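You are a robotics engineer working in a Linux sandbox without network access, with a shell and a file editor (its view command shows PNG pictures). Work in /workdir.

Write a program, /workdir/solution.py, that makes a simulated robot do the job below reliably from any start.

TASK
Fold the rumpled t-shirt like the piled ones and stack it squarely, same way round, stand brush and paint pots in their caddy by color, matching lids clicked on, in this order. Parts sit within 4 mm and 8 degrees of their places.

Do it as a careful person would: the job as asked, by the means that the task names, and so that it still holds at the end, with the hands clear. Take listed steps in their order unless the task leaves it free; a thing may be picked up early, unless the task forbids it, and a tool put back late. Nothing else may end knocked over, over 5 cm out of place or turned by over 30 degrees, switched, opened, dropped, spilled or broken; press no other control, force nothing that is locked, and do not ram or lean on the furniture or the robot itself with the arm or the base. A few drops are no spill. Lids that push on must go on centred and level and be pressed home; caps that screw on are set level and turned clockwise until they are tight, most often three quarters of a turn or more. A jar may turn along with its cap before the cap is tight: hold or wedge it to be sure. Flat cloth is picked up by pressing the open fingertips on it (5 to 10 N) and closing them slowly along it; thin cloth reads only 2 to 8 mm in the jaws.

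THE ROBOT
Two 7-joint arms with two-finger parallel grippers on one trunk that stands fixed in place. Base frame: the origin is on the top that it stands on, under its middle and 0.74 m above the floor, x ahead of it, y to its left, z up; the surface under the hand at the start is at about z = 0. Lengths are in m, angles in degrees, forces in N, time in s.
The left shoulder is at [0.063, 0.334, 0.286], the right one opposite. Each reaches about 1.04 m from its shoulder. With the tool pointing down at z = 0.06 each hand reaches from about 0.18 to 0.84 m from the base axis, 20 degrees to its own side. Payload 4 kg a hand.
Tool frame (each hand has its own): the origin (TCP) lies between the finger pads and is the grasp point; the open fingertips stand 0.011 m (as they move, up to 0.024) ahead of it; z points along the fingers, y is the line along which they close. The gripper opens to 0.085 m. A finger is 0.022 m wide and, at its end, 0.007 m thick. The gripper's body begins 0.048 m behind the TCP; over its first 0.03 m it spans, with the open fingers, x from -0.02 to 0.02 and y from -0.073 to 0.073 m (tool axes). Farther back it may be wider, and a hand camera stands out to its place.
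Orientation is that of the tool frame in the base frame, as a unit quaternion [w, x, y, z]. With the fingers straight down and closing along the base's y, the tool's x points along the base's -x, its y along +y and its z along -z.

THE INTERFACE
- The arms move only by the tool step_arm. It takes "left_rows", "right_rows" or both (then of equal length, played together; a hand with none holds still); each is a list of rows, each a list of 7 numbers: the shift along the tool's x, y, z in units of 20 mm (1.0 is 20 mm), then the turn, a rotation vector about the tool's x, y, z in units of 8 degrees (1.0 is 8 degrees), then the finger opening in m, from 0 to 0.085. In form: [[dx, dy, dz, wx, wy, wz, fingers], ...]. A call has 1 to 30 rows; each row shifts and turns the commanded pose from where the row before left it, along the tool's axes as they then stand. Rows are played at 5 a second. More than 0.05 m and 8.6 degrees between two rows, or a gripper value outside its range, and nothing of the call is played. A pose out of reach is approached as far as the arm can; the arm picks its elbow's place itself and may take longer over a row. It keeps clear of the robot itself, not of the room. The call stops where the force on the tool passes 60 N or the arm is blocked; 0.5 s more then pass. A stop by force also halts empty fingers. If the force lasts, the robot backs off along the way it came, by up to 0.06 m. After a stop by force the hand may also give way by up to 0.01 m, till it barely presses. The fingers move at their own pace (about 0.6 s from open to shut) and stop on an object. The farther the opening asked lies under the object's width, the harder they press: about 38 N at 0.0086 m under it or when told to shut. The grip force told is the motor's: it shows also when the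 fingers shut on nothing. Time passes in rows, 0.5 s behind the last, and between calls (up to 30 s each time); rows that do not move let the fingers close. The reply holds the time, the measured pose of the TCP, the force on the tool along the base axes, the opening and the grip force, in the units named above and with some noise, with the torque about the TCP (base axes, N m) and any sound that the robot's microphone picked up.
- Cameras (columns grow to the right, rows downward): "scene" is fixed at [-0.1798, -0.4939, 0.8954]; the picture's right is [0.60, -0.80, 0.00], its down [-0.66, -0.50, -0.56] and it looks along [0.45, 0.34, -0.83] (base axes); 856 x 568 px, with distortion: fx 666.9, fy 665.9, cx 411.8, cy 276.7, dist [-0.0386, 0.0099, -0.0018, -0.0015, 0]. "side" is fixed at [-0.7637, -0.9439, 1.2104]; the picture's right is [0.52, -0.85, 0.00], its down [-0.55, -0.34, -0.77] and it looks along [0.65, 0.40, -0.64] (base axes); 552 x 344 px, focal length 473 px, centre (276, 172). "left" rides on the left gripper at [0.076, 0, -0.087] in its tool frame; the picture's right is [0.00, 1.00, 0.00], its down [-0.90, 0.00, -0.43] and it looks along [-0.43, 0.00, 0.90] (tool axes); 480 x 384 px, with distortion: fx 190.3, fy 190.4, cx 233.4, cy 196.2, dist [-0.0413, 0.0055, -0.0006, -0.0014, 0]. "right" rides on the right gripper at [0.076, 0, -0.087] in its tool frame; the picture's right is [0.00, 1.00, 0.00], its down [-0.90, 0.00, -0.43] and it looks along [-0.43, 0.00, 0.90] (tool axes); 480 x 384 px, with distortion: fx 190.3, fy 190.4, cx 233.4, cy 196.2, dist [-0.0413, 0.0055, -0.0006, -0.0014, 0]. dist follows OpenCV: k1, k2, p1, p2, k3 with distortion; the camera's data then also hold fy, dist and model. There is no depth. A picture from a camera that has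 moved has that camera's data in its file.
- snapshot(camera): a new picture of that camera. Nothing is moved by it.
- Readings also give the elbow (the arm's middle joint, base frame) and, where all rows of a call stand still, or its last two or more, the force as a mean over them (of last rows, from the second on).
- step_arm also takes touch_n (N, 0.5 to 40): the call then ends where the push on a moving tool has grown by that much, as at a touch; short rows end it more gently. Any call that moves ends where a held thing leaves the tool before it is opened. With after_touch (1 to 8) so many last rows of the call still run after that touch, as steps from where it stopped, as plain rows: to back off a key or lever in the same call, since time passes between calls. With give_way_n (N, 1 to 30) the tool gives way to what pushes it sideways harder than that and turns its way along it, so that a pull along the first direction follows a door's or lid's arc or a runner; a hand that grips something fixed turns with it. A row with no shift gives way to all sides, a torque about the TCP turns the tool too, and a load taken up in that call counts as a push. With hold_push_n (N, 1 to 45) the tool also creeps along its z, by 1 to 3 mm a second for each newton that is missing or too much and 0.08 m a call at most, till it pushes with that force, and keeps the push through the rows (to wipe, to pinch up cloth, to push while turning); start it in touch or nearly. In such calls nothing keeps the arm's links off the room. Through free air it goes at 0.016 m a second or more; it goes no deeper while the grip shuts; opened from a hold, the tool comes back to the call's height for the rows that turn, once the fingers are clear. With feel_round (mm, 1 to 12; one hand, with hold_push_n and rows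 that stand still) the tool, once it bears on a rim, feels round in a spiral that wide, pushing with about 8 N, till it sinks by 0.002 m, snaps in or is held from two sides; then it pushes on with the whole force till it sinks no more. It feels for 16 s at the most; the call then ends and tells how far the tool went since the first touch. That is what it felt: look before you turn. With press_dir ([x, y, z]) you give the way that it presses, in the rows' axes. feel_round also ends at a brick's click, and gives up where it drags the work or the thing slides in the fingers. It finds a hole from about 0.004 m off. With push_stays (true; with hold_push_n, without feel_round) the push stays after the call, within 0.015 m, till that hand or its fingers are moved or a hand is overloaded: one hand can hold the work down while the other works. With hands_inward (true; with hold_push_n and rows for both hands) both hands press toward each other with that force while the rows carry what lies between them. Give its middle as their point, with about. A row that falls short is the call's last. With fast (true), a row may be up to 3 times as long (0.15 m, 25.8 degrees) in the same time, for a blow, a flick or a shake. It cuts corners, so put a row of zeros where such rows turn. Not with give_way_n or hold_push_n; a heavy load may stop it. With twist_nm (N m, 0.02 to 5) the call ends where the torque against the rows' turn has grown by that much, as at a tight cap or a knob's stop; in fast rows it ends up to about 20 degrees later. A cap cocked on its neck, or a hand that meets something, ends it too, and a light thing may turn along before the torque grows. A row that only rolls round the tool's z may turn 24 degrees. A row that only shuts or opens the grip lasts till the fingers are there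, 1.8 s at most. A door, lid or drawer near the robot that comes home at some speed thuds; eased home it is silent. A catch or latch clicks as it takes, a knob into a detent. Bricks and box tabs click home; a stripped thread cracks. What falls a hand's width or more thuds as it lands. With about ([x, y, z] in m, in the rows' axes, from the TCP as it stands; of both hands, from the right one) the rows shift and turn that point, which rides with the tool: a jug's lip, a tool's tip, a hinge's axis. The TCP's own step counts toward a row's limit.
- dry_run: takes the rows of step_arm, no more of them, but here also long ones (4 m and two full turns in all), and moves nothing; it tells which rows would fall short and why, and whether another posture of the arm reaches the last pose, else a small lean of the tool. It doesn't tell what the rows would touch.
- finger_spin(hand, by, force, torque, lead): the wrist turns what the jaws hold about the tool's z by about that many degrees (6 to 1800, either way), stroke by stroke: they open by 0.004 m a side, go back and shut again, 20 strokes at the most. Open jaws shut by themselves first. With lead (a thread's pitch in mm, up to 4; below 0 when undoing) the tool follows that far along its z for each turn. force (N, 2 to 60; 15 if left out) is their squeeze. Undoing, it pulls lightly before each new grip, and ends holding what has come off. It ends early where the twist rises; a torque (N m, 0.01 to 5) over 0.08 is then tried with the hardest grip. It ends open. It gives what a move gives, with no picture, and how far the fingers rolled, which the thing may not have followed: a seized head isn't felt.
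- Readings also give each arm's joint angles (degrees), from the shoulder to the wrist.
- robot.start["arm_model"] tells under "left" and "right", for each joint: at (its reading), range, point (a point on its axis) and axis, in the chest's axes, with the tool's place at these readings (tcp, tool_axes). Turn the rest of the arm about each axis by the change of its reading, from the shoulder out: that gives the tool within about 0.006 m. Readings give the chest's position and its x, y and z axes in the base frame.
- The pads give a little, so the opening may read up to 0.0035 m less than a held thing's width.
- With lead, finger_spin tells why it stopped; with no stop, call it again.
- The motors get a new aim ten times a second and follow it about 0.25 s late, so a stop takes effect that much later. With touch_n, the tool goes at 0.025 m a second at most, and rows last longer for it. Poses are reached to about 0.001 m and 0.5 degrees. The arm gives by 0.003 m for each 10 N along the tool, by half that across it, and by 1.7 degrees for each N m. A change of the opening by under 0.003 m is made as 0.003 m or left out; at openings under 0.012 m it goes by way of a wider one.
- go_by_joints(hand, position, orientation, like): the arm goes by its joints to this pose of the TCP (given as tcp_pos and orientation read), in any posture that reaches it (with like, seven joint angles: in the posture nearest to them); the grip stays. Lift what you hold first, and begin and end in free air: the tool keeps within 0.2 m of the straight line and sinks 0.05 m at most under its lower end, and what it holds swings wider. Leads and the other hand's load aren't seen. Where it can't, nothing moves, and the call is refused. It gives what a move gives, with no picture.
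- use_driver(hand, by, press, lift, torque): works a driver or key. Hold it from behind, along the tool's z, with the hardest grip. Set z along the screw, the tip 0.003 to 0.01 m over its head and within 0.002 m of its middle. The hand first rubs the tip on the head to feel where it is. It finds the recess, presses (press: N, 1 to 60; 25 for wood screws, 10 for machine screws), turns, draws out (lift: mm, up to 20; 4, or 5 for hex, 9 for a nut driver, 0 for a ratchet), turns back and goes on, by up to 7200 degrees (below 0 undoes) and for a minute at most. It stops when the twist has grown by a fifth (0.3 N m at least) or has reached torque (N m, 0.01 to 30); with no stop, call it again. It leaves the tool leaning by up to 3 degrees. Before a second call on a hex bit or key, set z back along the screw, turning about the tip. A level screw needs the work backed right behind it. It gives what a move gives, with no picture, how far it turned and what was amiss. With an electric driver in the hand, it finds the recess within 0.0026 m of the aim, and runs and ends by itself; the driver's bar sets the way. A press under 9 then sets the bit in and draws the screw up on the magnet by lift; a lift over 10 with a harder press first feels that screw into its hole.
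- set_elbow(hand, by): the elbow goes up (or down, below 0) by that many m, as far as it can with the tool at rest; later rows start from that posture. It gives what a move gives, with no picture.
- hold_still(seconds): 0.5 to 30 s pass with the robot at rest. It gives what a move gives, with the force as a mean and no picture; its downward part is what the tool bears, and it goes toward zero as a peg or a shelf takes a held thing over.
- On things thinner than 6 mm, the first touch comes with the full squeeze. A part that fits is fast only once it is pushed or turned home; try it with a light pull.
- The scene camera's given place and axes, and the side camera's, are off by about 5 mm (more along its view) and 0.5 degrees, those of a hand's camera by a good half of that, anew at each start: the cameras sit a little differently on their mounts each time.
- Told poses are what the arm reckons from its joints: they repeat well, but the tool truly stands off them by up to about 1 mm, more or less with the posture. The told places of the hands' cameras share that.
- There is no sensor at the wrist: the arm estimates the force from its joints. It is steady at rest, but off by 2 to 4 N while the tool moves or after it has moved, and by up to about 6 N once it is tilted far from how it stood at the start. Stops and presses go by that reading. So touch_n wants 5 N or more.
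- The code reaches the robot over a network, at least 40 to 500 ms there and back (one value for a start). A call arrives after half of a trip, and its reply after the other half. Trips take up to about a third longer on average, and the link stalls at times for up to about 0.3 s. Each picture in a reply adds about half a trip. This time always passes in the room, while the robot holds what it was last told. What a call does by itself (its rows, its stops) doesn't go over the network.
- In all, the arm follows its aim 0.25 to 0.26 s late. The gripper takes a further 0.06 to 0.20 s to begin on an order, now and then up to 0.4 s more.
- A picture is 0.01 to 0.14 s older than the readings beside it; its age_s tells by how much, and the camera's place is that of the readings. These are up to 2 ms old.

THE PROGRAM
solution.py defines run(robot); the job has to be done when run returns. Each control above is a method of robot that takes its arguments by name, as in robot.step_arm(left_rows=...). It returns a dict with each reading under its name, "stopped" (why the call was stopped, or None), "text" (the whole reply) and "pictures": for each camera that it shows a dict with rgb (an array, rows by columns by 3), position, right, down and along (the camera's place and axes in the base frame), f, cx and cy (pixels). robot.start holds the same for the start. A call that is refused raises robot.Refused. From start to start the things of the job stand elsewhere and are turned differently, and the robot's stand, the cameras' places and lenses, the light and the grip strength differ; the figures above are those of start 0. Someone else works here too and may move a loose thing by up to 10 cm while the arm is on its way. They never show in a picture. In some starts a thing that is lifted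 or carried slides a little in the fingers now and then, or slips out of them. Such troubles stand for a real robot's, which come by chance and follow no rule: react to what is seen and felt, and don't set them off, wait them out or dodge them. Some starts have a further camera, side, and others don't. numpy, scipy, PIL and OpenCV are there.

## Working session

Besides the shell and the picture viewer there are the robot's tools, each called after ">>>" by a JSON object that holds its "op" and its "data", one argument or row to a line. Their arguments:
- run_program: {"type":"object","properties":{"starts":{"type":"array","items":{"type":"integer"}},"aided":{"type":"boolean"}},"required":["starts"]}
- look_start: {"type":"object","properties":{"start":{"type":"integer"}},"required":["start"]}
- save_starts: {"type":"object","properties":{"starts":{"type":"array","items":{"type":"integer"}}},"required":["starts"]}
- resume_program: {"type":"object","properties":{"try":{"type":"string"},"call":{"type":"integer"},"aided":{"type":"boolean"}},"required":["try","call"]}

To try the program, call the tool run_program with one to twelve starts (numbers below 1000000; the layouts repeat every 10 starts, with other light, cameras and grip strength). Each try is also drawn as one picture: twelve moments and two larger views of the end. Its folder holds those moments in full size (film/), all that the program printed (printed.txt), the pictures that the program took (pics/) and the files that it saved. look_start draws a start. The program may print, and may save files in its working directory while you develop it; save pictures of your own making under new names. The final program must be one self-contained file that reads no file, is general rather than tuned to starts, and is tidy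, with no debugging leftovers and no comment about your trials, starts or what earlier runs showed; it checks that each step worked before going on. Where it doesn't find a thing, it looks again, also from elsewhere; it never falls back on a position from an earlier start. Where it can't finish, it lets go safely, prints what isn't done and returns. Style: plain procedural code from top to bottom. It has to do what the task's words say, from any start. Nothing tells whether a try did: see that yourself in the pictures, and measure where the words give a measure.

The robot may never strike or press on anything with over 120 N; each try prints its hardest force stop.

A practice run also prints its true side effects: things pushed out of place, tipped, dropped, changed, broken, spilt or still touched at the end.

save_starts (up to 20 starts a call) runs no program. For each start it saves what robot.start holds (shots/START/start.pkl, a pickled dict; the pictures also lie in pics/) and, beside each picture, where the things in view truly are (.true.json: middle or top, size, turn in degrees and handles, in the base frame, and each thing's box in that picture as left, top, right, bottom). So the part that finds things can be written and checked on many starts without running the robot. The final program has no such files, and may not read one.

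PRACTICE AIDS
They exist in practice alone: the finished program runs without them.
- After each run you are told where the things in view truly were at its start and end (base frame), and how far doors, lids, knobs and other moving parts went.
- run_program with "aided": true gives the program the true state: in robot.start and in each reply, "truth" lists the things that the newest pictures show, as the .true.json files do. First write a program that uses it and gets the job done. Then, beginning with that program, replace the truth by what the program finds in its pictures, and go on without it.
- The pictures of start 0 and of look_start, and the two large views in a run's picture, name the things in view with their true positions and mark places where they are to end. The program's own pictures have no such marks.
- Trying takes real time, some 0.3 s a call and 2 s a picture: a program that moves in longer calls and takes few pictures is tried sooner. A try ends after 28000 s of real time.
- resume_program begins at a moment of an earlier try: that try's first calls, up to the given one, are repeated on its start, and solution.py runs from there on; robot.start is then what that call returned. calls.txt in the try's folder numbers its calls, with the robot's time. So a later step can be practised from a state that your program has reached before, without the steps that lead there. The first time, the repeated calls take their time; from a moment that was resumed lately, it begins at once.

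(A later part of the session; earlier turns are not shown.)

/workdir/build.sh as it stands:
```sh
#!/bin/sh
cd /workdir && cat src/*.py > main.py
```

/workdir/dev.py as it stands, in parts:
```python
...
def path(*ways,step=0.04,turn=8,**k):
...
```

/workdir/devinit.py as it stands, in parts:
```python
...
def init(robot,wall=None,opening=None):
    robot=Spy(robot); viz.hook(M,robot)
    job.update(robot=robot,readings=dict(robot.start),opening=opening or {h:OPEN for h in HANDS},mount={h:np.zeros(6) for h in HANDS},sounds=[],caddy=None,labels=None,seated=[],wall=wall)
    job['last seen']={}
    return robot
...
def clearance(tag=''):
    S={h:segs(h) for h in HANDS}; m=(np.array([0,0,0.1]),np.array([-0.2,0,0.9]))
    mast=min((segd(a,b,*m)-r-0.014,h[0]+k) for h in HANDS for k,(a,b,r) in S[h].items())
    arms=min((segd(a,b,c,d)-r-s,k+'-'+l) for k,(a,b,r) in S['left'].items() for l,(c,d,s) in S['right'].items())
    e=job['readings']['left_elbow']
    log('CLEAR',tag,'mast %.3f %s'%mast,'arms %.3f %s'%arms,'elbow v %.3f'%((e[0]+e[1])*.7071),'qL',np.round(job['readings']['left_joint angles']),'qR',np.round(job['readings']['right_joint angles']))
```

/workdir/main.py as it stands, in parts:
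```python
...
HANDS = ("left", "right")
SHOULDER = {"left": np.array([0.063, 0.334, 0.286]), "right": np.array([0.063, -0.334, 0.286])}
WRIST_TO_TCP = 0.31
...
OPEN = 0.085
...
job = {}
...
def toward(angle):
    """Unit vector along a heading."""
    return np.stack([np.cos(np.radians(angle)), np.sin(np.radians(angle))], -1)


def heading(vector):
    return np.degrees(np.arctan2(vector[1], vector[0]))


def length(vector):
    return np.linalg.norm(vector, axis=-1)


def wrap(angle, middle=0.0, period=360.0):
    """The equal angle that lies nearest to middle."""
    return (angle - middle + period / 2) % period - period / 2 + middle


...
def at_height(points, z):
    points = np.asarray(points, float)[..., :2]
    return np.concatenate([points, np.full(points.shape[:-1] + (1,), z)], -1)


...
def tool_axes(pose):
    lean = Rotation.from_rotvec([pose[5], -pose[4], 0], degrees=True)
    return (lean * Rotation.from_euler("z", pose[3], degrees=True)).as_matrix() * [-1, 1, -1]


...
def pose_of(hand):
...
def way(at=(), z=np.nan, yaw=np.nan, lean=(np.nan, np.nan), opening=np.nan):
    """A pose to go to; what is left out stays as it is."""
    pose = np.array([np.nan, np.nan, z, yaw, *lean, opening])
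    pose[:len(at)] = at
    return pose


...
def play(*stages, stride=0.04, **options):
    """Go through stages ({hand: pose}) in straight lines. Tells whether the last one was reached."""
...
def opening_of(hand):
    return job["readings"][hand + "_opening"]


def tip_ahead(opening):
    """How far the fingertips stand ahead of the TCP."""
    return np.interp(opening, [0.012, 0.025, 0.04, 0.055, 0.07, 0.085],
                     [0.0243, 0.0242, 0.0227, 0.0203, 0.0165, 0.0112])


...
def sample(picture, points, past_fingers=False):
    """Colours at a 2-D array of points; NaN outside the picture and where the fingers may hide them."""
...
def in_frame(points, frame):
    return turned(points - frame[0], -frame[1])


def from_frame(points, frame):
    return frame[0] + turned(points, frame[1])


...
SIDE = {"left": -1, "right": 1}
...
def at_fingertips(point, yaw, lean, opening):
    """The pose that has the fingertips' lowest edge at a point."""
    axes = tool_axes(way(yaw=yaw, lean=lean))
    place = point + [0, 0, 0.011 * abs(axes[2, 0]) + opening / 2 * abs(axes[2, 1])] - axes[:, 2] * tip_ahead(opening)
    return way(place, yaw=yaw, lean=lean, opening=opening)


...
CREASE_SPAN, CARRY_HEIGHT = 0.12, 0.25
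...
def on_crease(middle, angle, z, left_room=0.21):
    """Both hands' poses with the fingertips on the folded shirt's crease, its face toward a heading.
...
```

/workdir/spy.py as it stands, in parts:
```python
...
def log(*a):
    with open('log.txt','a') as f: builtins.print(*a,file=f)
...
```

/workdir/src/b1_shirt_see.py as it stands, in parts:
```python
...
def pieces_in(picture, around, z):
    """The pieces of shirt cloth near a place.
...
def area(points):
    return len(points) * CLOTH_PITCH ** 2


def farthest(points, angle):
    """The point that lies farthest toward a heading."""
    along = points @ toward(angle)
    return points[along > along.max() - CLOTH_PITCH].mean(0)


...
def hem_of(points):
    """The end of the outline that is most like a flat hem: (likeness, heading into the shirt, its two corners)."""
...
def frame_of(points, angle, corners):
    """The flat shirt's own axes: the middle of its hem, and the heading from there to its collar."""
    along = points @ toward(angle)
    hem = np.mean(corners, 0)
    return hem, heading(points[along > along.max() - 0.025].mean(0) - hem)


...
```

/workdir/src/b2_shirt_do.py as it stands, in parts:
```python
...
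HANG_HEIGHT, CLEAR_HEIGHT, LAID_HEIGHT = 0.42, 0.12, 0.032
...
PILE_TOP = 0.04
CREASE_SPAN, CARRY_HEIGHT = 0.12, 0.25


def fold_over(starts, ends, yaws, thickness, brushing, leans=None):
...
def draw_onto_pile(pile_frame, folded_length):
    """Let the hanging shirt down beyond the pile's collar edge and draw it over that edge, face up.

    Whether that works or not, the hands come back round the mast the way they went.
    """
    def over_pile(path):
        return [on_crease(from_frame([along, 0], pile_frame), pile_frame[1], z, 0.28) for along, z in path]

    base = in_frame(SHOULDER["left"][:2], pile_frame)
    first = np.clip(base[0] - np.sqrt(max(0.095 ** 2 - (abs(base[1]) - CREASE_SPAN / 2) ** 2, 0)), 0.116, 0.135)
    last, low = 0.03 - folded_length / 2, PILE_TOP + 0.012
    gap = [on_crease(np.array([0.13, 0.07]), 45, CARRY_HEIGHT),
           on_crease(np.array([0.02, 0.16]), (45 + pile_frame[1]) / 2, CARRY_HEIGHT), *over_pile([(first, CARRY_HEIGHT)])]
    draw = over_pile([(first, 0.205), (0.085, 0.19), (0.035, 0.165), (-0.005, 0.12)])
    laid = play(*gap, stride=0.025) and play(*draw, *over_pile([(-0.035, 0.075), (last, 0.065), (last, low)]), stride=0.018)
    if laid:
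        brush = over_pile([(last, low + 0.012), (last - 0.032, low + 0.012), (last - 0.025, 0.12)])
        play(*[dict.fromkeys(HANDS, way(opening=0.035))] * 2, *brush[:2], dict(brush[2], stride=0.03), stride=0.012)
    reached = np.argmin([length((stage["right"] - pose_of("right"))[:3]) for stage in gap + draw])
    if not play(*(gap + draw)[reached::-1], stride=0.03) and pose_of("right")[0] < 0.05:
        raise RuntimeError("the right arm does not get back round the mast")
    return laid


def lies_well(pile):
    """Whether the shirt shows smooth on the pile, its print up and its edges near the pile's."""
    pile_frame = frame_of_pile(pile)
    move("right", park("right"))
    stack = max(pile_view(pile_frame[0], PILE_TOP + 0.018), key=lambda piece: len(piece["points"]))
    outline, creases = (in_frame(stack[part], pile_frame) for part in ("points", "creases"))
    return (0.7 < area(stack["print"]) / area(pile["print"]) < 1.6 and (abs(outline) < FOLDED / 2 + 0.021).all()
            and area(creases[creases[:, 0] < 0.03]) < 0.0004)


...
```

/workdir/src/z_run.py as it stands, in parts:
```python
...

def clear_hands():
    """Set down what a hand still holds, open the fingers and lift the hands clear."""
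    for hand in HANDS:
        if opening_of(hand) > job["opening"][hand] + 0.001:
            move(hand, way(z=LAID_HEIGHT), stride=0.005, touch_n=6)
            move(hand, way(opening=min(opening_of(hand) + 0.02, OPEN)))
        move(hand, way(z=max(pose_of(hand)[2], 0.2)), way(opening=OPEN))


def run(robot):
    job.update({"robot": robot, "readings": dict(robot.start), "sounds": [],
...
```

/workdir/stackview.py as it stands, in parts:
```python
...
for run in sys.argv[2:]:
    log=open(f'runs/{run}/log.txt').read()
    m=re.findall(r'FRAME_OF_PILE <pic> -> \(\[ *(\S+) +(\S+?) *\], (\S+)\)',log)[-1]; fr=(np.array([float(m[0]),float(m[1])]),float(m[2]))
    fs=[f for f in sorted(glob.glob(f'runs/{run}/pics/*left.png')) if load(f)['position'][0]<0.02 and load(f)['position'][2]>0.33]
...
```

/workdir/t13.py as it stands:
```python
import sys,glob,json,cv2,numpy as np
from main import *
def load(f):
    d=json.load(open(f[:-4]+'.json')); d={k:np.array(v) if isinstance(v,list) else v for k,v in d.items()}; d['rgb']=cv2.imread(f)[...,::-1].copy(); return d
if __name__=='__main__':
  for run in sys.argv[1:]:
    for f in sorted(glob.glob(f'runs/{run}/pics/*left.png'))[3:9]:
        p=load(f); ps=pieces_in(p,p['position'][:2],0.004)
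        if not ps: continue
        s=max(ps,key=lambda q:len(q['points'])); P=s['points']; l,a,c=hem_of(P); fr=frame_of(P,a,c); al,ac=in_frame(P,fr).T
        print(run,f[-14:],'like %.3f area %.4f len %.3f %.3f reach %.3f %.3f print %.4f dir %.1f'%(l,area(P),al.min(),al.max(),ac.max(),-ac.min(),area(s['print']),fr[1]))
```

```bash
cd /workdir; cat > dry2.py <<'EOF'
import sys; sys.path.insert(0,'/workdir')
from devinit import *
PILES={0:(-0.1096,0.1763,65.3),1:(-0.1885,0.0671,41.2),2:(-0.096,0.207,25),3:(-0.16,0.073,42),4:(-0.0665,0.186,38),5:(-0.097,0.19,21),6:(-0.097,0.1675,53),7:(-0.121,0.129,54),8:(-0.1022,0.1763,59),9:(-0.1,0.188,42.4)}
def oc(middle, angle, z, left_room, rr, yl=-84, yr=270):
    shoulder, stage, apart = SHOULDER["left"][:2], {}, 0.08
    for hand in HANDS[::-1]:
        outward = toward(angle - 90) * SIDE[hand]
        tip = middle + outward * CREASE_SPAN / 2
        wrist = tip + outward * apart
        room = rr(length(tip - shoulder)) if hand=='right' else np.interp(length(tip - shoulder), [0.075, 0.11], [0.29, left_room])
        while length(wrist - shoulder) < room:
            wrist = wrist - toward(angle) * 0.005
        if hand == "right" and wrist[0] < 0.08:
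            wrist = np.maximum(wrist, [-0.07, 0.11])
        apart = max(apart, 0.14 - (wrist - tip) @ outward)
        lean = toward(heading(tip - wrist)) * np.degrees(np.arcsin(length(tip - wrist) / (WRIST_TO_TCP + tip_ahead(0))))
        stage[hand] = way(at_fingertips(at_height(tip, z), angle + (yr if hand == "right" else yl), lean, 0)[:6])
    return stage
def run(robot):
    robot=init(robot)
    st=on_crease(np.array([0.35,-0.135]),45,0.25)
    for h in HANDS: st[h][6]=0.007
    play(st)
    for k in (0,4):
      x,y,a=PILES[k]; fr=(np.array([x,y]),a)
      for name,rr in (('now',lambda d:np.interp(d,[0.075,0.11],[0.29,0.21])),('.25',lambda d:np.interp(d,[0.11,0.15],[0.25,0.21])),('.28',lambda d:np.interp(d,[0.11,0.15],[0.28,0.21]))):
        op=lambda path:[oc(from_frame([al,0],fr),a,z,0.28,rr) for al,z in path]
        gap=[on_crease(np.array([0.13,0.07]),45,0.25),on_crease(np.array([0.02,0.16]),(45+a)/2,0.25)]
        ok=play(*gap,*op([(0.1,0.25),(0.1,0.205)]))
        ok2=play(*op([(al,0.205) for al in np.arange(0.1,0.17,0.005)]))
        p=pose_of('right'); tip=p[:3]+tool_axes(p)[:,2]*0.024
        log('RES',k,name,ok,ok2,'along %.3f'%in_frame(tip[:2],fr)[0],'dist %.3f'%length(tip[:2]-SHOULDER['left'][:2]),'lean',p[4:6]); clearance()
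        play(*op([(0.1,0.205),(0.1,0.25)]),*gap[::-1])
EOF
cp dry2.py solution.py
```

```text
(no output)
```

>>> {"op": "run_program", "data": {
  "starts": [0],
  "aided": true
}}

```text
start 0: the program ran to its end; ended at 64 s after 20 calls; force stops 0; side effects: none; picture: runs/041_start0/film.png
truly, at the start (base frame, m): purple t-shirt middle [0.14, -0.099, 0.032], its own corners (two of the hem, then the upper outer ends) [[0.094, -0.18, 0.004], [0.162, -0.13, 0.001], [0.242, -0.096, 0.003], [0.052, -0.063, 0.009]], the middle of its top edge [0.165, -0.012, 0.01], 22% lying open; orange paint pot middle [0.364, -0.435, 0.028], turned -45.0 degrees; black paint pot middle [0.415, -0.486, 0.028], turned -45.0 degrees; green paint pot middle [0.313, -0.384, 0.028], turned -45.0 degrees; stencil brush middle [0.272, -0.527, 0.042], turned -45.0 degrees; orange pot lid middle [0.37, -0.537, 0.012], turned -45.0 degrees; black pot lid middle [0.262, -0.429, 0.012], turned -45.0 degrees; green pot lid middle [0.316, -0.483, 0.012], turned -45.0 degrees; paint caddy middle [0.428, -0.371, 0.018], turned -45.0 degrees; paint board middle [0.357, -0.442, 0.003], turned -45.0 degrees; orange napkin middle [0.737, -0.148, 0.014], its own corners [[0.801, -0.157, 0.001], [0.782, -0.065, 0.004], [0.633, -0.167, 0.001], [0.773, -0.258, 0.001]], 34% lying open
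truly, at the end (base frame, m): purple t-shirt middle [0.14, -0.099, 0.032], its own corners (two of the hem, then the upper outer ends) [[0.094, -0.18, 0.004], [0.162, -0.13, 0.001], [0.242, -0.096, 0.003], [0.052, -0.063, 0.009]], the middle of its top edge [0.165, -0.012, 0.01], 22% lying open; orange paint pot middle [0.364, -0.435, 0.028], turned -45.0 degrees; black paint pot middle [0.415, -0.486, 0.028], turned -45.0 degrees; green paint pot middle [0.313, -0.384, 0.028], turned -45.0 degrees; stencil brush middle [0.272, -0.527, 0.042], turned -45.0 degrees; orange pot lid middle [0.37, -0.537, 0.012], turned -45.0 degrees; black pot lid middle [0.262, -0.429, 0.012], turned -45.0 degrees; green pot lid middle [0.316, -0.483, 0.012], turned -45.0 degrees; folded purple t-shirt middle [-0.109, 0.174, 0.03], turned -25.0 degrees; folded purple t-shirt middle [-0.114, 0.183, 0.01], turned -28.0 degrees
```

```bash
cd /workdir; grep -E "RES|CLEAR|SHORT|leant|STOP" runs/041*/log.txt | sed -E 's/F\[[^]]*\]//g; s/o=[^ ]*//g' | cut -c1-260
```

```text
#4 t=16.5 rt=18  l[-0.1184, 0.3144, 0.2309]   q3=-83 ev=0.34 r[-0.0018, 0.2545, 0.2295]   q3=-24 ev=-0.03 STOP stopped in row 8 (left hand): the arm was blocked (arm near the other arm) 
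RES 0 now True False along 0.126 dist 0.095 lean [-1.4806 27.8139]
CLEAR  mast 0.082 rfore arms 0.034 hand-cam elbow v 0.335 qL [ 59. -28. -83. 121. -20.  81.  68.] qR [ 80.  27. -24.  96.  26.  33.  38.]
#7 t=25.1 rt=28  l[-0.1178, 0.3173, 0.2309]   q3=-86 ev=0.33 r[-0.0028, 0.2525, 0.2287]   q3=-28 ev=-0.03  ['right SHORT: row 7 (row 7: the arm would meet the other arm; short by 0.005 m and 1.0 degrees)']
RES 0 .25 True False along 0.124 dist 0.097 lean [-1.8141 27.3644]
CLEAR  mast 0.084 rfore arms 0.036 hand-cam elbow v 0.331 qL [ 58. -26. -86. 121. -18.  81.  66.] qR [ 78.  28. -28.  96.  28.  34.  36.]
#10 t=35.2 rt=39  l[-0.116, 0.3212, 0.2305]   q3=-88 ev=0.33 r[-0.0039, 0.255, 0.2288]   q3=-25 ev=-0.04  ['right SHORT: row 8 (row 8: the arm would meet the other arm; short by 0.005 m and 1.0 degrees)']
RES 0 .28 True False along 0.126 dist 0.095 lean [ 1.4625 28.2463]
CLEAR  mast 0.068 rfore arms 0.029 hand-cam elbow v 0.327 qL [ 59. -22. -88. 121. -17.  80.  61.] qR [ 82.  27. -25.  96.  33.  35.  30.]
#13 t=44.1 rt=50  l[-0.0205, 0.3057, 0.2267]   q3=-97 ev=0.27 r[0.0741, 0.2113, 0.2303]   q3=-28 ev=-0.01  ["left SHORT: row 7 (row 7: the arm would meet the robot's body; short by 0.004 m and 1.0 degrees)"]
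RES 4 now True False along 0.130 dist 0.116 lean [-0.8573 16.8186]
CLEAR  mast 0.148 rfore arms 0.027 up-cam elbow v 0.266 qL [ 39. -32. -97. 127.  -9.  86. 102.] qR [ 68.  27. -28.  92.  17.  48.  26.]
#16 t=52.0 rt=60  l[-0.0206, 0.3055, 0.227]   q3=-98 ev=0.27 r[0.0702, 0.2106, 0.2302]   q3=-25 ev=-0.03  ["left SHORT: row 7 (row 7: the arm would meet the robot's body; short by 0.005 m and 1.0 degrees)"]
RES 4 .25 True False along 0.130 dist 0.116 lean [ 6.3696 19.3331]
CLEAR  mast 0.108 rfore arms 0.033 up-cam elbow v 0.267 qL [ 39. -31. -98. 126.  -8.  86. 101.] qR [ 76.  25. -25.  95.  27.  46.  15.]
#19 t=60.1 rt=69  l[-0.0208, 0.307, 0.2266]   q3=-97 ev=0.28 r[0.0681, 0.2102, 0.2295]   q3=-22 ev=-0.04  ["left SHORT: row 7 (row 7: the arm would meet the robot's body; short by 0.004 m and 1.0 degrees)"]
RES 4 .28 True False along 0.129 dist 0.116 lean [11.1773 19.049 ]
CLEAR  mast 0.085 rfore arms 0.028 hand-cam elbow v 0.276 qL [ 42. -32. -97. 127.  -8.  85. 100.] qR [ 81.  26. -22.  95.  33.  48.   9.]
```

```bash
cd /workdir; for s in 91 93; do grep -B7 -A1 -m1 "^DRAW_ONTO" runs/039_start$s/log.txt | cut -c1-230; done; grep -m1 -B3 "^PINCH_CREASE" runs/039_start91/log.txt | cut -c1-200; python - <<'EOF'
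import cv2,numpy as np
a=cv2.imread('/workdir/runs/039_start91/m07.png'); b=cv2.imread('/workdir/runs/039_start91/m11.png'); c=cv2.imread('/workdir/runs/039_start91/m31.png'); d=cv2.imread('/workdir/runs/039_start91/m35.png')
cv2.imwrite('/workdir/v/a.png',np.hstack([a,b,c,d]))
EOF
```

```text
PINCH_CREASE ([ 0.4236 -0.0691], -133.9584) <pic> -> True
FRAME_OF_PILE <pic> -> ([-0.1885  0.0671], 41.1859)
SIZE_OF <pic> ([ 0.4236 -0.0691], -133.9584) -> [0.1922 0.1818]
#61 t=177.8 rt=1849  l[-0.1343, 0.2036, 0.2769] F[1.7, -1.3, -0.5] o=0.0073/27.2 q3=-66 ev=0.32 r[-0.0424, 0.1127, 0.2744] F[0.4, 0.6, 0.3] o=0.0059/28.0 q3=-55 ev=0.01  
#62 t=182.6 rt=2004  l[-0.2847, 0.0755, 0.0802] F[2.8, -1.3, 2.7] o=0.0073/27.8 q3=-101 ev=0.12 r[-0.1889, -0.0123, 0.0752] F[-0.1, 1.1, 4.0] o=0.0056/28.0 q3=-52 ev=0.12  
#63 t=186.1 rt=2117  l[-0.3033, 0.0613, 0.146] F[0.5, -1.4, 0.5] o=0.0353/0.1 q3=-96 ev=0.12 r[-0.2073, -0.0277, 0.1382] F[-1.5, 0.6, -0.3] o=0.0347/0.1 q3=-58 ev=0.11  
#64 t=191.1 rt=2121  l[0.0807, 0.1129, 0.2765] F[-0.4, 0.8, -0.9] o=0.0353/0.0 q3=-47 ev=0.28 r[0.1767, 0.0227, 0.276] F[0.3, -1.5, 0.7] o=0.0347/0.1 q3=-72 ev=-0.09  
DRAW_ONTO_PILE ([-0.1885  0.0671], 41.1859) 0.1922 -> True
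FRAME_OF_PILE <pic> -> ([-0.1885  0.0671], 41.1859)
PINCH_CREASE ([ 0.412  -0.0709], -135.0000) <pic> -> True
FRAME_OF_PILE <pic> -> ([-0.1596  0.0733], 41.6335)
SIZE_OF <pic> ([ 0.412  -0.0709], -135.0000) -> [0.1874 0.1856]
#57 t=171.0 rt=1991  l[-0.1071, 0.2099, 0.2769] F[-0.2, 0.6, 0.1] o=0.0081/20.0 q3=-77 ev=0.32 r[-0.0131, 0.1189, 0.2733] F[0.5, 0.7, -0.7] o=0.0067/19.8 q3=-45 ev=-0.01  
#58 t=175.8 rt=2176  l[-0.2551, 0.0842, 0.0791] F[-0.3, 1.1, 3.4] o=0.0081/19.7 q3=-115 ev=0.13 r[-0.1606, -0.0054, 0.0765] F[1.2, 2.4, 5.0] o=0.0064/19.9 q3=-43 ev=0.08  
#59 t=178.9 rt=2222  l[-0.2736, 0.0692, 0.1458] F[-0.3, -0.2, 0.1] o=0.0348/0.0 q3=-110 ev=0.14 r[-0.1782, -0.0194, 0.1401] F[1.9, 2.1, -0.6] o=0.0351/0.1 q3=-49 ev=0.07  
#60 t=184.2 rt=2231  l[0.0799, 0.1148, 0.279] F[0.1, 1.4, 0.4] o=0.0348/0.0 q3=-33 ev=0.32 r[0.1763, 0.0248, 0.2758] F[-0.3, 0.6, 0.5] o=0.0351/0.1 q3=-52 ev=-0.11  
DRAW_ONTO_PILE ([-0.1596  0.0733], 41.6335) 0.1874 -> True
FRAME_OF_PILE <pic> -> ([-0.1596  0.0733], 41.6335)
#59 t=167.8 rt=1594  l[0.3701, -0.0298, 0.0323] F[-1.1, -2.6, 13.2] o=0.0076/27.6 q3=-20 ev=0.33 r[0.4633, -0.1177, 0.032] F[-0.3, -2.3, 15.8] o=0.0064/27.7 q3=-52 ev=0.00  
PINCH {'left': array([ 0.3738, -0.0301]), 'right': array([ 0.4587, -0.1148])} ({'left': np.float64(-38.90968713924616), 'right': np.float64(315.09031286075384)}, 0.04, {'left': array([ 9.9151, -9.8839
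#60 t=172.2 rt=1735  l[0.2713, -0.1244, 0.2671] F[1.8, -0.3, 0.1] o=0.0073/27.8 q3=-42 ev=0.30 r[0.3626, -0.2188, 0.268] F[0.5, -0.7, -0.8] o=0.0059/27.7 q3=-80 ev=-0.20  
PINCH_CREASE ([ 0.4236 -0.0691], -133.9584) <pic> -> True
```

View /workdir/v/a.png

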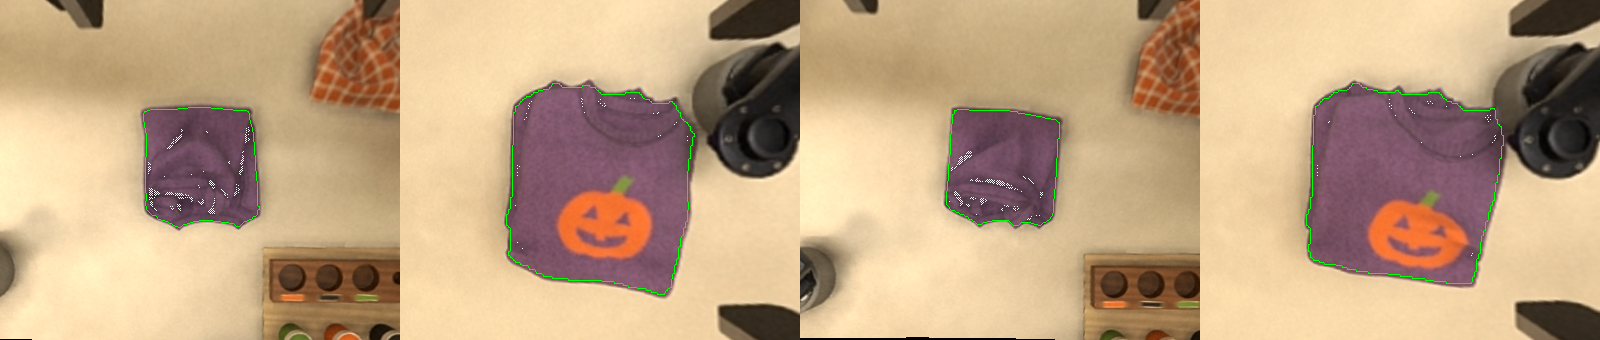

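```bash
cd /workdir; cat > dry3.py <<'EOF'
import sys; sys.path.insert(0,'/workdir')
from devinit import *
from dry2 import PILES
def oc(middle, angle, z, left_room, bound, yl=-84, yr=270):
    shoulder, stage, apart = SHOULDER["left"][:2], {}, 0.08
    for hand in HANDS[::-1]:
        outward = toward(angle - 90) * SIDE[hand]
        tip = middle + outward * CREASE_SPAN / 2
        wrist = tip + outward * apart
        room = np.interp(length(tip - shoulder), [0.075, 0.11], [0.29, left_room if hand == "left" else 0.21])
        while length(wrist - shoulder) < room:
            wrist = wrist - toward(angle) * 0.005
        if hand == "right" and wrist[0] < 0.08:
            wrist = np.maximum(wrist, bound)
        apart = max(apart, 0.14 - (wrist - tip) @ outward)
        lean = toward(heading(tip - wrist)) * np.degrees(np.arcsin(length(tip - wrist) / (WRIST_TO_TCP + tip_ahead(0))))
        stage[hand] = way(at_fingertips(at_height(tip, z), angle + (yr if hand == "right" else yl), lean, 0)[:6])
    return stage
def run(robot):
    robot=init(robot)
    st=on_crease(np.array([0.35,-0.135]),45,0.25)
    for h in HANDS: st[h][6]=0.035
    play(st)
    for k in (1,):
      x,y,a=PILES[k]; fr=(np.array([x,y]),a)
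      for bound in ((-0.07,0.11),(-0.11,0.11),(-0.15,0.11),(-0.12,0.09),(-0.16,0.09),(-0.19,0.1)):
        op=lambda path:[oc(from_frame([al,0],fr),a,z,0.28,bound) for al,z in path]
        gap=[on_crease(np.array([0.13,0.07]),45,0.25),on_crease(np.array([0.02,0.16]),(45+a)/2,0.25)]
        path=gap+op([(0.135,0.25),(0.135,0.205),(0.085,0.19),(0.035,0.165),(-0.005,0.12),(-0.035,0.075),(-0.066,0.065),(-0.098,0.064)])
        ok=play(*path)
        p=pose_of('right')
        log('RES',k,bound,ok,'lean',p[4:6],'along-lean %.1f'%(p[4:6]@toward(a)),'left',pose_of('left')[4:6],'elbow',job['readings']['right_elbow']); clearance()
        n=np.argmin([length((s['right']-p)[:3]) for s in path])
        if not play(*path[n::-1]): log('RES stuck'); return
EOF
cp dry3.py solution.py
```

```text
(no output)
```

>>> {"op": "run_program", "data": {
  "starts": [1],
  "aided": true
}}

```text
start 1: the program ran to its end; ended at 74 s after 14 calls; force stops 0; side effects: none; picture: runs/042_start1/film.png
truly, at the start (base frame, m): purple t-shirt middle [0.104, -0.134, 0.032], its own corners (two of the hem, then the upper outer ends) [[0.059, -0.216, 0.004], [0.127, -0.165, 0.001], [0.207, -0.132, 0.003], [0.017, -0.099, 0.009]], the middle of its top edge [0.129, -0.047, 0.01], 22% lying open; orange paint pot middle [0.329, -0.47, 0.028], turned -45.0 degrees; black paint pot middle [0.38, -0.521, 0.028], turned -45.0 degrees; green paint pot middle [0.278, -0.419, 0.028], turned -45.0 degrees; stencil brush middle [0.237, -0.562, 0.042], turned -45.0 degrees; orange pot lid middle [0.334, -0.572, 0.012], turned -45.0 degrees; black pot lid middle [0.227, -0.465, 0.012], turned -45.0 degrees; green pot lid middle [0.281, -0.518, 0.012], turned -45.0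 degrees; paint caddy middle [0.392, -0.407, 0.018], turned -45.0 degrees; paint board middle [0.322, -0.477, 0.003], turned -45.0 degrees; orange napkin middle [0.701, -0.183, 0.014], its own corners [[0.766, -0.192, 0.001], [0.746, -0.101, 0.004], [0.598, -0.202, 0.001], [0.738, -0.294, 0.001]], 34% lying open
truly, at the end (base frame, m): purple t-shirt middle [0.104, -0.134, 0.032], its own corners (two of the hem, then the upper outer ends) [[0.059, -0.216, 0.004], [0.127, -0.165, 0.001], [0.207, -0.132, 0.003], [0.017, -0.099, 0.009]], the middle of its top edge [0.129, -0.047, 0.01], 22% lying open; orange paint pot middle [0.329, -0.47, 0.028], turned -45.0 degrees; black paint pot middle [0.38, -0.521, 0.028], turned -45.0 degrees; green paint pot middle [0.278, -0.419, 0.028], turned -45.0 degrees; stencil brush middle [0.237, -0.562, 0.042], turned -45.0 degrees; orange pot lid middle [0.334, -0.572, 0.012], turned -45.0 degrees; black pot lid middle [0.227, -0.465, 0.012], turned -45.0 degrees; green pot lid middle [0.281, -0.518, 0.012], turned -45.0 degrees; folded purple t-shirt middle [-0.186, 0.067, 0.03], turned -49.0 degrees; folded purple t-shirt middle [-0.185, 0.074, 0.01], turned -51.0 degrees
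```

```bash
cd /workdir; grep -E "RES|CLEAR|SHORT|leant|STOP" runs/042*/log.txt | sed -E 's/F\[[^]]*\]//g; s/o=[^ ]*//g' | cut -c1-260
```

```text
RES 1 (-0.07, 0.11) True lean [-28.6927 -28.1858] along-lean -40.2 left [ 18.4583 -20.7731] elbow [0.0939, -0.0119, 0.5592]
CLEAR  mast 0.030 rfore arms 0.036 hand-cam elbow v 0.084 qL [   9.  -54. -125.   94.  -18.   53.   87.] qR [ 85.  50. -33. 103. -15.  50.  31.]
RES 1 (-0.11, 0.11) True lean [-20.6195 -27.8396] along-lean -33.9 left [ 21.877  -24.4241] elbow [0.0661, -0.0181, 0.569]
CLEAR  mast 0.012 rfore arms 0.028 hand-cam elbow v 0.093 qL [  12.  -58. -122.   93.  -16.   56.   84.] qR [ 90.  48. -33. 100.  -8.  54.  20.]
RES 1 (-0.15, 0.11) True lean [-12.532  -27.6774] along-lean -27.7 left [ 25.4937 -28.6985] elbow [0.0681, -0.0011, 0.5491]
CLEAR  mast 0.008 rfore arms 0.023 hand-cam elbow v 0.100 qL [  15.  -61. -121.   90.  -14.   58.   80.] qR [ 90.  52. -44.  96.   8.  59.   1.]
RES 1 (-0.12, 0.09) True lean [-18.506  -23.9394] along-lean -29.7 left [ 20.2936 -23.5388] elbow [0.0991, -0.011, 0.557]
CLEAR  mast 0.004 rfore arms 0.026 hand-cam elbow v 0.090 qL [  11.  -56. -125.   94.  -15.   54.   83.] qR [ 84.  50. -46. 103.   8.  50.   4.]
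RES 1 (-0.16, 0.09) True lean [-11.0785 -23.4094] along-lean -23.8 left [ 23.82   -27.2623] elbow [0.091, 0.0061, 0.537]
CLEAR  mast -0.001 rfore arms 0.021 hand-cam elbow v 0.100 qL [  14.  -60. -121.   92.  -15.   57.   82.] qR [ 86.  54. -54.  99.  21.  57. -12.]
RES 1 (-0.19, 0.1) True lean [ -9.1078 -25.452 ] along-lean -23.6 left [ 26.3772 -29.6901] elbow [0.0777, 0.0091, 0.5351]
CLEAR  mast 0.003 rfore arms 0.021 hand-cam elbow v 0.104 qL [  16.  -64. -119.   90.  -15.   59.   81.] qR [ 88.  54. -52.  96.  19.  61. -12.]
```

```bash
cd /workdir; cat > stages.py <<'EOF'
# usage: stages.py out run... : flat, strip, package in the strip's frame, stack in pile frame
import sys,re,glob,cv2,numpy as np
from t13 import *
def tile(p,fr,z,hl,hw,res=0.001):
    a=np.arange(hl,-hl,-res); b=np.arange(hw,-hw,-res)
    P=from_frame(np.stack(np.meshgrid(a,b,indexing='ij'),-1),fr)
    im=np.nan_to_num(sample(p,at_height(P,z),True)); im=(im*min(2.2,200/np.percentile(im,80))).clip(0,255).astype(np.uint8).copy()
    cv2.line(im,(len(b)//2,0),(len(b)//2,len(a)),(0,255,255),1)
    for s in (-1,1): cv2.line(im,(len(b)//2+s*int(0.088/res),0),(len(b)//2+s*int(0.088/res),len(a)),(0,255,0),1)
    return im
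cols=[]
for run in sys.argv[2:]:
    log=open(f'runs/{run}/log.txt').read(); i=log.rindex('PINCH_CREASE'); j=log[:i].rindex('\nFRAME_OF ')
    num=lambda s:[float(x) for x in re.findall(r'-?\d+\.\d*',s)]
    v=num(log[j:].split('\n')[1].split('->')[-1]); f0=(np.array(v[:2]),v[2]); f0=(from_frame([0.2,0],f0),f0[1])
    snaps=[int(x) for x in re.findall(r'#(\d+) snap left',log)]; pos={n:log.index(f'#{n} snap left') for n in snaps}
    k=max(n for n in snaps if pos[n]<j); after=[n for n in snaps if j<pos[n]<i]
    L=lambda n:load(f'runs/{run}/pics/{n:03d}_left.png')
    after=[n for n in after if L(n)['position'][0]>0.1]
    m=re.findall(r'FRAME_OF_PILE <pic> -> \(\[ *(\S+) +(\S+?) *\], (\S+)\)',log)[-1]; fr=(np.array([float(m[0]),float(m[1])]),float(m[2]))
    last=[n for n in snaps if pos[n]>i]
    r=0.0012; ims=[tile(L(k),f0,0.004,0.225,0.21,r),tile(L(after[-3]),f0,0.008,0.225,0.13,r)]
    b=[tile(L(after[-1]),(from_frame([0.1,0],f0),f0[1]),0.015,0.1125,0.13,r), tile(L(last[0]),fr,0.055,0.1125,0.13,r) if last else None]
    if b[1] is None: b[1]=b[0]*0
    b=np.vstack(b)[:ims[0].shape[0]]
    im=np.hstack(ims+[b]); cv2.putText(im,run.split('start')[1],(3,20),0,0.6,(255,0,0),2); cols.append(im)
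cols+=[cols[0]*0]*(len(cols)%2)
cv2.imwrite(sys.argv[1],np.vstack([np.hstack(cols[i:i+2]) for i in range(0,len(cols),2)])[...,::-1])
EOF
python stages.py v/a.png 039_start9{2,4,5,7,9,8}
```

```text
Traceback (most recent call last):
  File "/workdir/stages.py", line 19, in <module>
    after=[n for n in after if L(n)['position'][0]>0.1]
                               ~^^^
  File "/workdir/stages.py", line 18, in <lambda>
    L=lambda n:load(f'runs/{run}/pics/{n:03d}_left.png')
               ~~~~^^^^^^^^^^^^^^^^^^^^^^^^^^^^^^^^^^^^^
  File "/workdir/t13.py", line 4, in load
    d=json.load(open(f[:-4]+'.json')); d={k:np.array(v) if isinstance(v,list) else v for k,v in d.items()}; d['rgb']=cv2.imread(f)[...,::-1].copy(); return d
                ~~~~^^^^^^^^^^^^^^^^
FileNotFoundError: [Errno 2] No such file or directory: 'runs/039_start92/pics/033_left.json'
```

View /workdir/v/a.png

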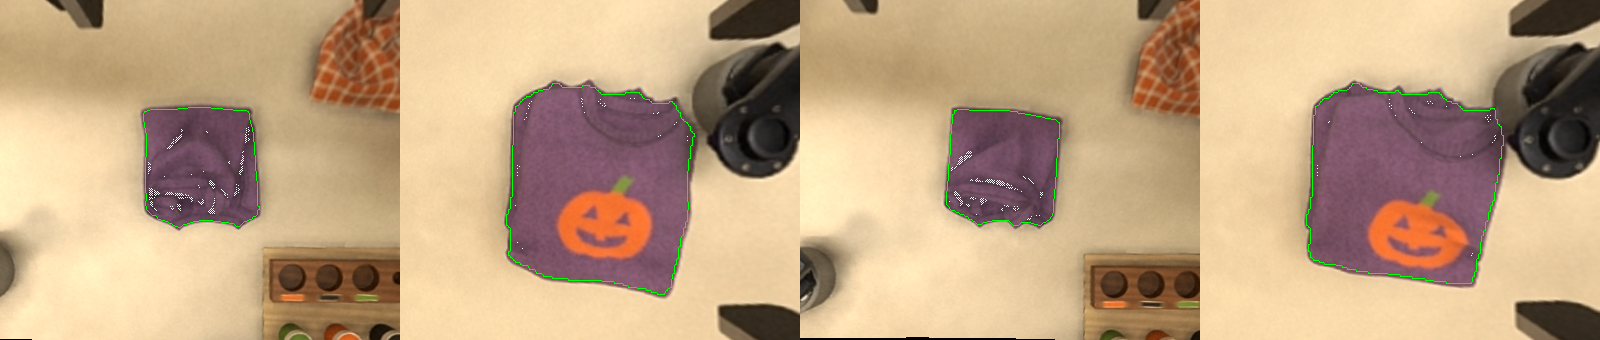

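```bash
cd /workdir; ls runs/039_start92/pics | grep left.png | tr '\n' ' '; grep -o '^#[0-9]* snap left' runs/039_start92/log.txt | tr '\n' ' '; python - <<'EOF'
s=open('/workdir/stages.py').read()
s=s.replace("L=lambda n:load(f'runs/{run}/pics/{n:03d}_left.png')","fs=sorted(glob.glob(f'runs/{run}/pics/*_left.png'))[1:]; L=lambda n:load(fs[snaps.index(n)])")
open('/workdir/stages.py','w').write(s)
EOF
rm v/a.png; python stages.py v/a.png 039_start9{2,4,5,7,9,8}
```

```text
000_left.png 002_left.png 005_left.png 009_left.png 024_left.png 038_left.png 046_left.png 055_left.png 066_left.png 072_left.png 076_left.png 082_left.png 100_left.png #2 snap left #4 snap left #8 snap left #18 snap left #27 snap left #33 snap left #39 snap left #47 snap left #52 snap left #55 snap left #60 snap left #73 snap left 
```

View /workdir/v/a.png

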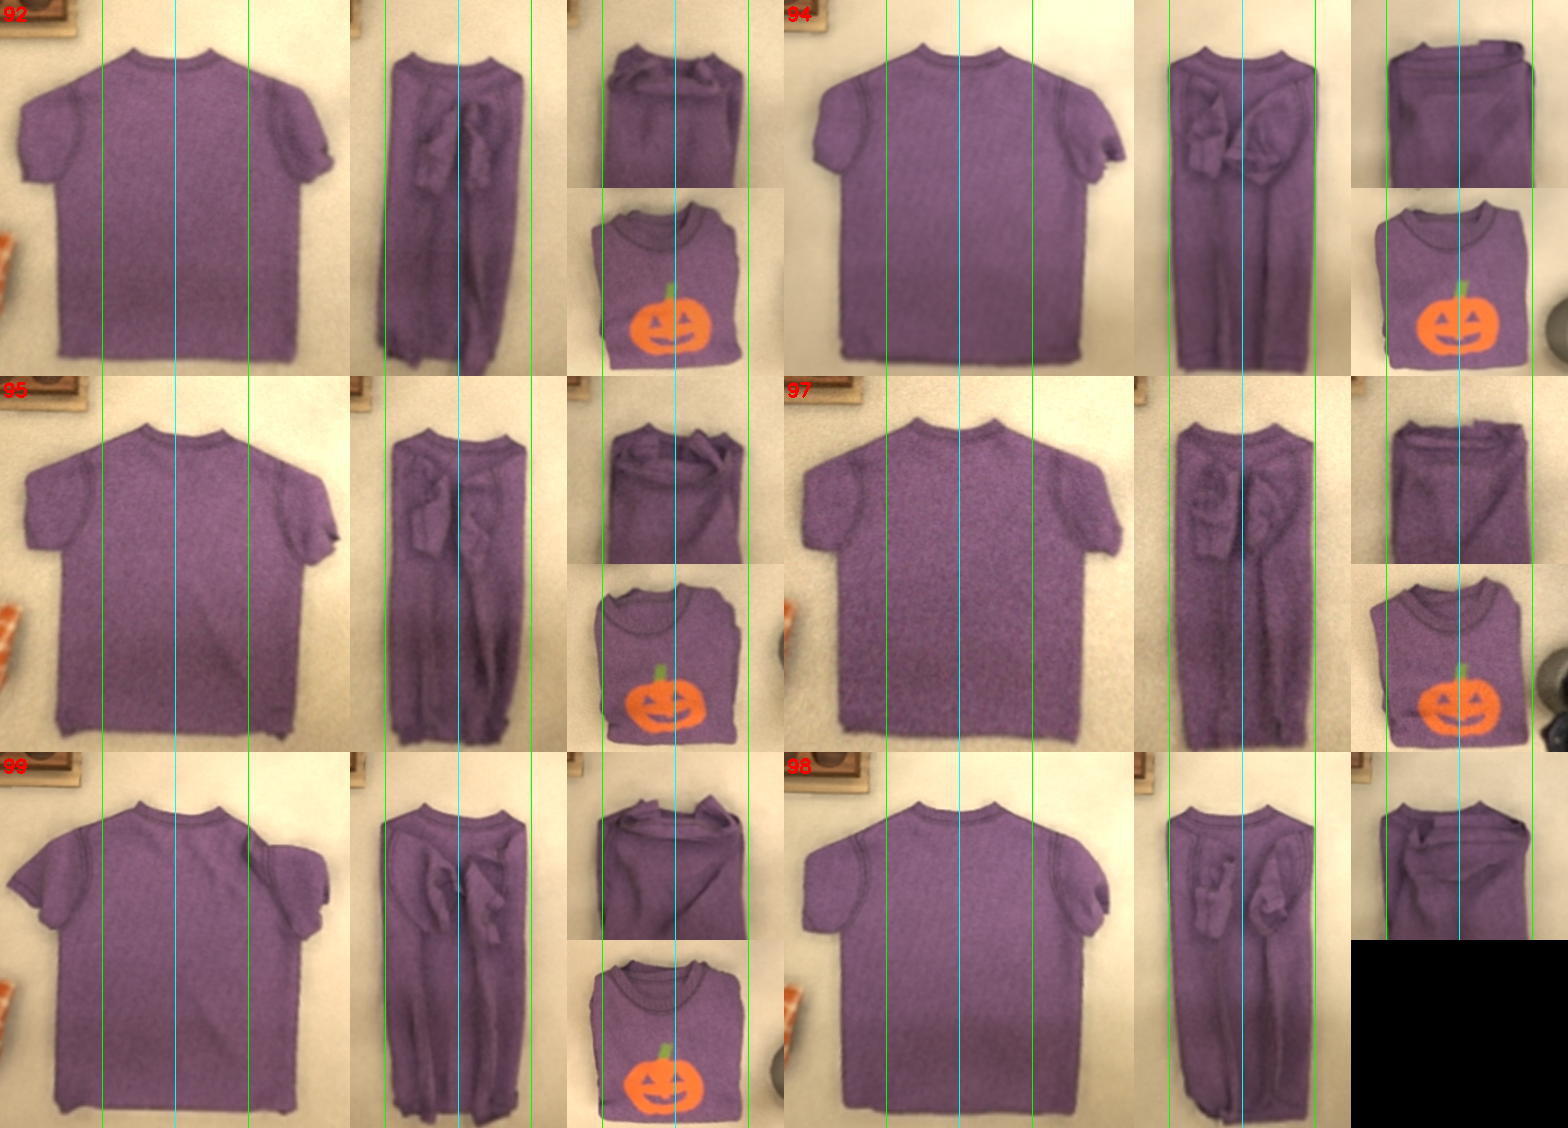

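```bash
cd /workdir; python - <<'EOF'
p='src/b1_shirt_see.py'; s=open(p).read()
s=s.replace('''    """The flat shirt's own axes: the middle of its hem, and the heading from there to its collar."""
    along = points @ toward(angle)
    hem = np.mean(corners, 0)
    return hem, heading(points[along > along.max() - 0.025].mean(0) - hem)''','''    """The flat shirt's own axes: the middle of its hem, and the heading from there to between its collar's tips."""
    along = points @ toward(angle)
    hem, top = np.mean(corners, 0), points[along > along.max() - 0.025]
    return hem, heading((farthest(top, angle + 24) + farthest(top, angle - 24)) / 2 - hem)''')
open(p,'w').write(s)
p='src/b2_shirt_do.py'; s=open(p).read()
s=s.replace("np.maximum(wrist, [-0.07, 0.11])","np.maximum(wrist, PAST_MAST)")
s=s.replace("CREASE_SPAN, CARRY_HEIGHT = 0.12, 0.25\n","CREASE_SPAN, CARRY_HEIGHT = 0.12, 0.25\nPAST_MAST = (-0.13, 0.105)\n")
a=s.index("    base = in_frame(SHOULDER"); b=s.index("def lies_well")
s=s[:a]+'''    base = in_frame(SHOULDER["left"][:2], pile_frame)
    first = np.clip(base[0] - np.sqrt(max(0.107 ** 2 - (abs(base[1]) - CREASE_SPAN / 2) ** 2, 0)), 0.114, 0.135)
    last, low = 0.033 - folded_length / 2, PILE_TOP + 0.012
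    gap = [on_crease(np.array([0.13, 0.07]), 45, CARRY_HEIGHT),
           on_crease(np.array([0.02, 0.16]), (45 + pile_frame[1]) / 2, CARRY_HEIGHT)]
    draw = over_pile([(0.085, 0.19), (0.035, 0.165), (-0.005, 0.12)])
    laid = (play(*gap, *over_pile([(first, CARRY_HEIGHT)]), stride=0.025)
            and play(*over_pile([(first, 0.205)]), *draw, *over_pile([(-0.035, 0.075), (last, 0.065), (last, low)]),
                     stride=0.018))
    if laid:
        brush = over_pile([(last, low + 0.012), (last - 0.032, low + 0.012), (last - 0.025, 0.12)])
        play(*[dict.fromkeys(HANDS, way(opening=0.035))] * 2, *brush[:2], dict(brush[2], stride=0.03), stride=0.012)
    reached = np.argmin([length((stage["right"] - pose_of("right"))[:3]) for stage in gap + draw])
    if not play(*(gap + draw)[reached::-1], stride=0.03) and pose_of("right")[0] < 0.05:
        raise RuntimeError("the right arm does not get back round the mast")
    return laid


'''+s[b:]
open(p,'w').write(s)
p='src/z_run.py'; s=open(p).read()
a=s.index("def clear_hands"); b=s.index("def run")
s=s[:a]+'''def clear_hands():
    """Set down what the hands still hold, let go of it and lift them clear."""
    holding = [hand for hand in HANDS if opening_of(hand) > job["opening"][hand] + 0.001]
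    if holding:
        play({hand: way(z=LAID_HEIGHT) for hand in holding}, stride=0.005, touch_n=6)
        play({hand: way(opening=min(opening_of(hand) + 0.02, OPEN)) for hand in holding})
    play({hand: way(z=max(pose_of(hand)[2], 0.2)) for hand in HANDS})


'''+s[b:]
open(p,'w').write(s)
EOF
./build.sh; python stages.py v/a.png 039_start95 >/dev/null; python - <<'EOF'
import sys,re,glob
from t13 import *
for run in sorted(glob.glob('runs/039_start*')):
    for f in sorted(glob.glob(run+'/pics/*left.png'))[3:6]:
        p=load(f); ps=pieces_in(p,p['position'][:2],0.004)
        s=max(ps,key=lambda q:len(q['points'])); P=s['points']; l,a,c=hem_of(P)
        if l>0.9 and area(P)>0.1:
            fr=frame_of(P,a,c); al=P@toward(a); top=P[al>al.max()-0.025]
            print(run[-2:],f[-12:-9],'horns',in_frame(farthest(top,a+24),fr).round(3),in_frame(farthest(top,a-24),fr).round(3),'old',in_frame(top.mean(0),fr).round(3),'askew %.1f'%wrap(fr[1]-a))
EOF
grep -m1 WALL_IN runs/039_start91/log.txt; sed -n 52,60p runs/039_start91/calls.txt
```

```text
90 031 horns [0.354 0.069] [ 0.35  -0.069] old [0.347 0.001] askew 1.6
91 031 horns [0.359 0.066] [ 0.356 -0.066] old [0.352 0.002] askew 0.3
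92 038 horns [0.357 0.062] [ 0.354 -0.062] old [0.348 0.003] askew 0.3
93 030 horns [0.349 0.065] [ 0.344 -0.065] old [0.342 0.002] askew 1.2
94 030 horns [0.359 0.071] [ 0.351 -0.071] old [0.351 0.007] askew 0.3
95 030 horns [0.351 0.068] [ 0.346 -0.068] old [0.345 0.005] askew 0.4
96 030 horns [0.361 0.065] [ 0.359 -0.065] old [ 0.354 -0.001] askew 1.4
97 034 horns [0.367 0.062] [ 0.357 -0.062] old [0.355 0.006] askew 1.0
98 029 horns [0.354 0.065] [ 0.349 -0.065] old [0.346 0.001] askew 1.2
99 032 horns [0.352 0.065] [ 0.355 -0.065] old [ 0.347 -0.004] askew 3.0
WALL_IN <pic> -> (0.5340, 44)
52 152.9 s step_arm
53 157.3 s step_arm
54 157.4 s snapshot
55 158.7 s set_elbow
56 159.6 s set_elbow
57 160.5 s set_elbow
58 165.9 s step_arm
59 167.8 s step_arm
60 172.2 s step_arm
```

```bash
cd /workdir; cat > t16.py <<'EOF'
import sys,re,glob
from t13 import *
for run in sorted(glob.glob('runs/039_start*'))+sorted(glob.glob('runs/038_start*')):
    for f in sorted(glob.glob(run+'/pics/*left.png'))[3:9]:
        p=load(f); ps=pieces_in(p,p['position'][:2],0.004)
        if not ps: continue
        s=max(ps,key=lambda q:len(q['points'])); P=s['points']
        if area(P)<0.1: continue
        l,a,c=hem_of(P)
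        if l>0.9:
            al=P@toward(a); top=P[al>al.max()-0.025]; hem=np.mean(c,0); fr=(hem,heading(top.mean(0)-hem))
            print(run[-2:],f[-12:-9],*['| %d: %.3f %.3f'%(d,in_frame(farthest(top,fr[1]+d),fr)[1],in_frame(farthest(top,fr[1]-d),fr)[1]) for d in (8,12,16)],'askew %.1f'%wrap(fr[1]-a))
EOF
python t16.py
```

```text
90 031 | 8: 0.048 -0.045 | 12: 0.048 -0.046 | 16: 0.051 -0.046 askew 1.7
91 031 | 8: 0.043 -0.050 | 12: 0.043 -0.052 | 16: 0.045 -0.052 askew 0.7
92 038 | 8: 0.046 -0.048 | 12: 0.046 -0.048 | 16: 0.047 -0.049 askew 0.7
93 030 | 8: 0.048 -0.042 | 12: 0.048 -0.043 | 16: 0.050 -0.043 askew 1.5
94 030 | 8: 0.049 -0.041 | 12: 0.052 -0.042 | 16: 0.052 -0.043 askew 1.5
95 030 | 8: 0.041 -0.049 | 12: 0.043 -0.049 | 16: 0.044 -0.050 askew 1.3
96 030 | 8: 0.044 -0.047 | 12: 0.045 -0.047 | 16: 0.045 -0.050 askew 1.2
97 034 | 8: 0.053 -0.043 | 12: 0.053 -0.043 | 16: 0.053 -0.044 askew 1.9
98 029 | 8: 0.049 -0.042 | 12: 0.049 -0.043 | 16: 0.051 -0.043 askew 1.4
99 032 | 8: 0.036 -0.058 | 12: 0.036 -0.059 | 16: 0.040 -0.059 askew 2.3
81 031 | 8: 0.048 -0.046 | 12: 0.050 -0.046 | 16: 0.051 -0.046 askew 1.2
81 042 | 8: 0.001 -0.001 | 12: 0.001 -0.001 | 16: 0.003 -0.002 askew 6.2
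81 052 | 8: 0.044 -0.047 | 12: 0.045 -0.047 | 16: 0.045 -0.052 askew -3.4
81 062 | 8: 0.056 -0.039 | 12: 0.057 -0.039 | 16: 0.057 -0.040 askew -2.2
82 032 | 8: 0.043 -0.049 | 12: 0.043 -0.050 | 16: 0.046 -0.050 askew 1.1
83 032 | 8: 0.044 -0.046 | 12: 0.044 -0.047 | 16: 0.046 -0.047 askew 1.5
84 032 | 8: 0.035 -0.054 | 12: 0.035 -0.056 | 16: 0.036 -0.056 askew 0.4
84 044 | 8: 0.046 -0.046 | 12: 0.046 -0.047 | 16: 0.047 -0.048 askew 0.6
84 055 | 8: 0.043 -0.053 | 12: 0.043 -0.053 | 16: 0.045 -0.053 askew 0.8
84 067 | 8: -0.009 -0.010 | 12: -0.008 -0.010 | 16: 0.021 -0.011 askew 6.1
85 030 | 8: 0.049 -0.048 | 12: 0.049 -0.048 | 16: 0.050 -0.049 askew 0.9
88 030 | 8: 0.041 -0.052 | 12: 0.041 -0.053 | 16: 0.042 -0.054 askew 0.4
```

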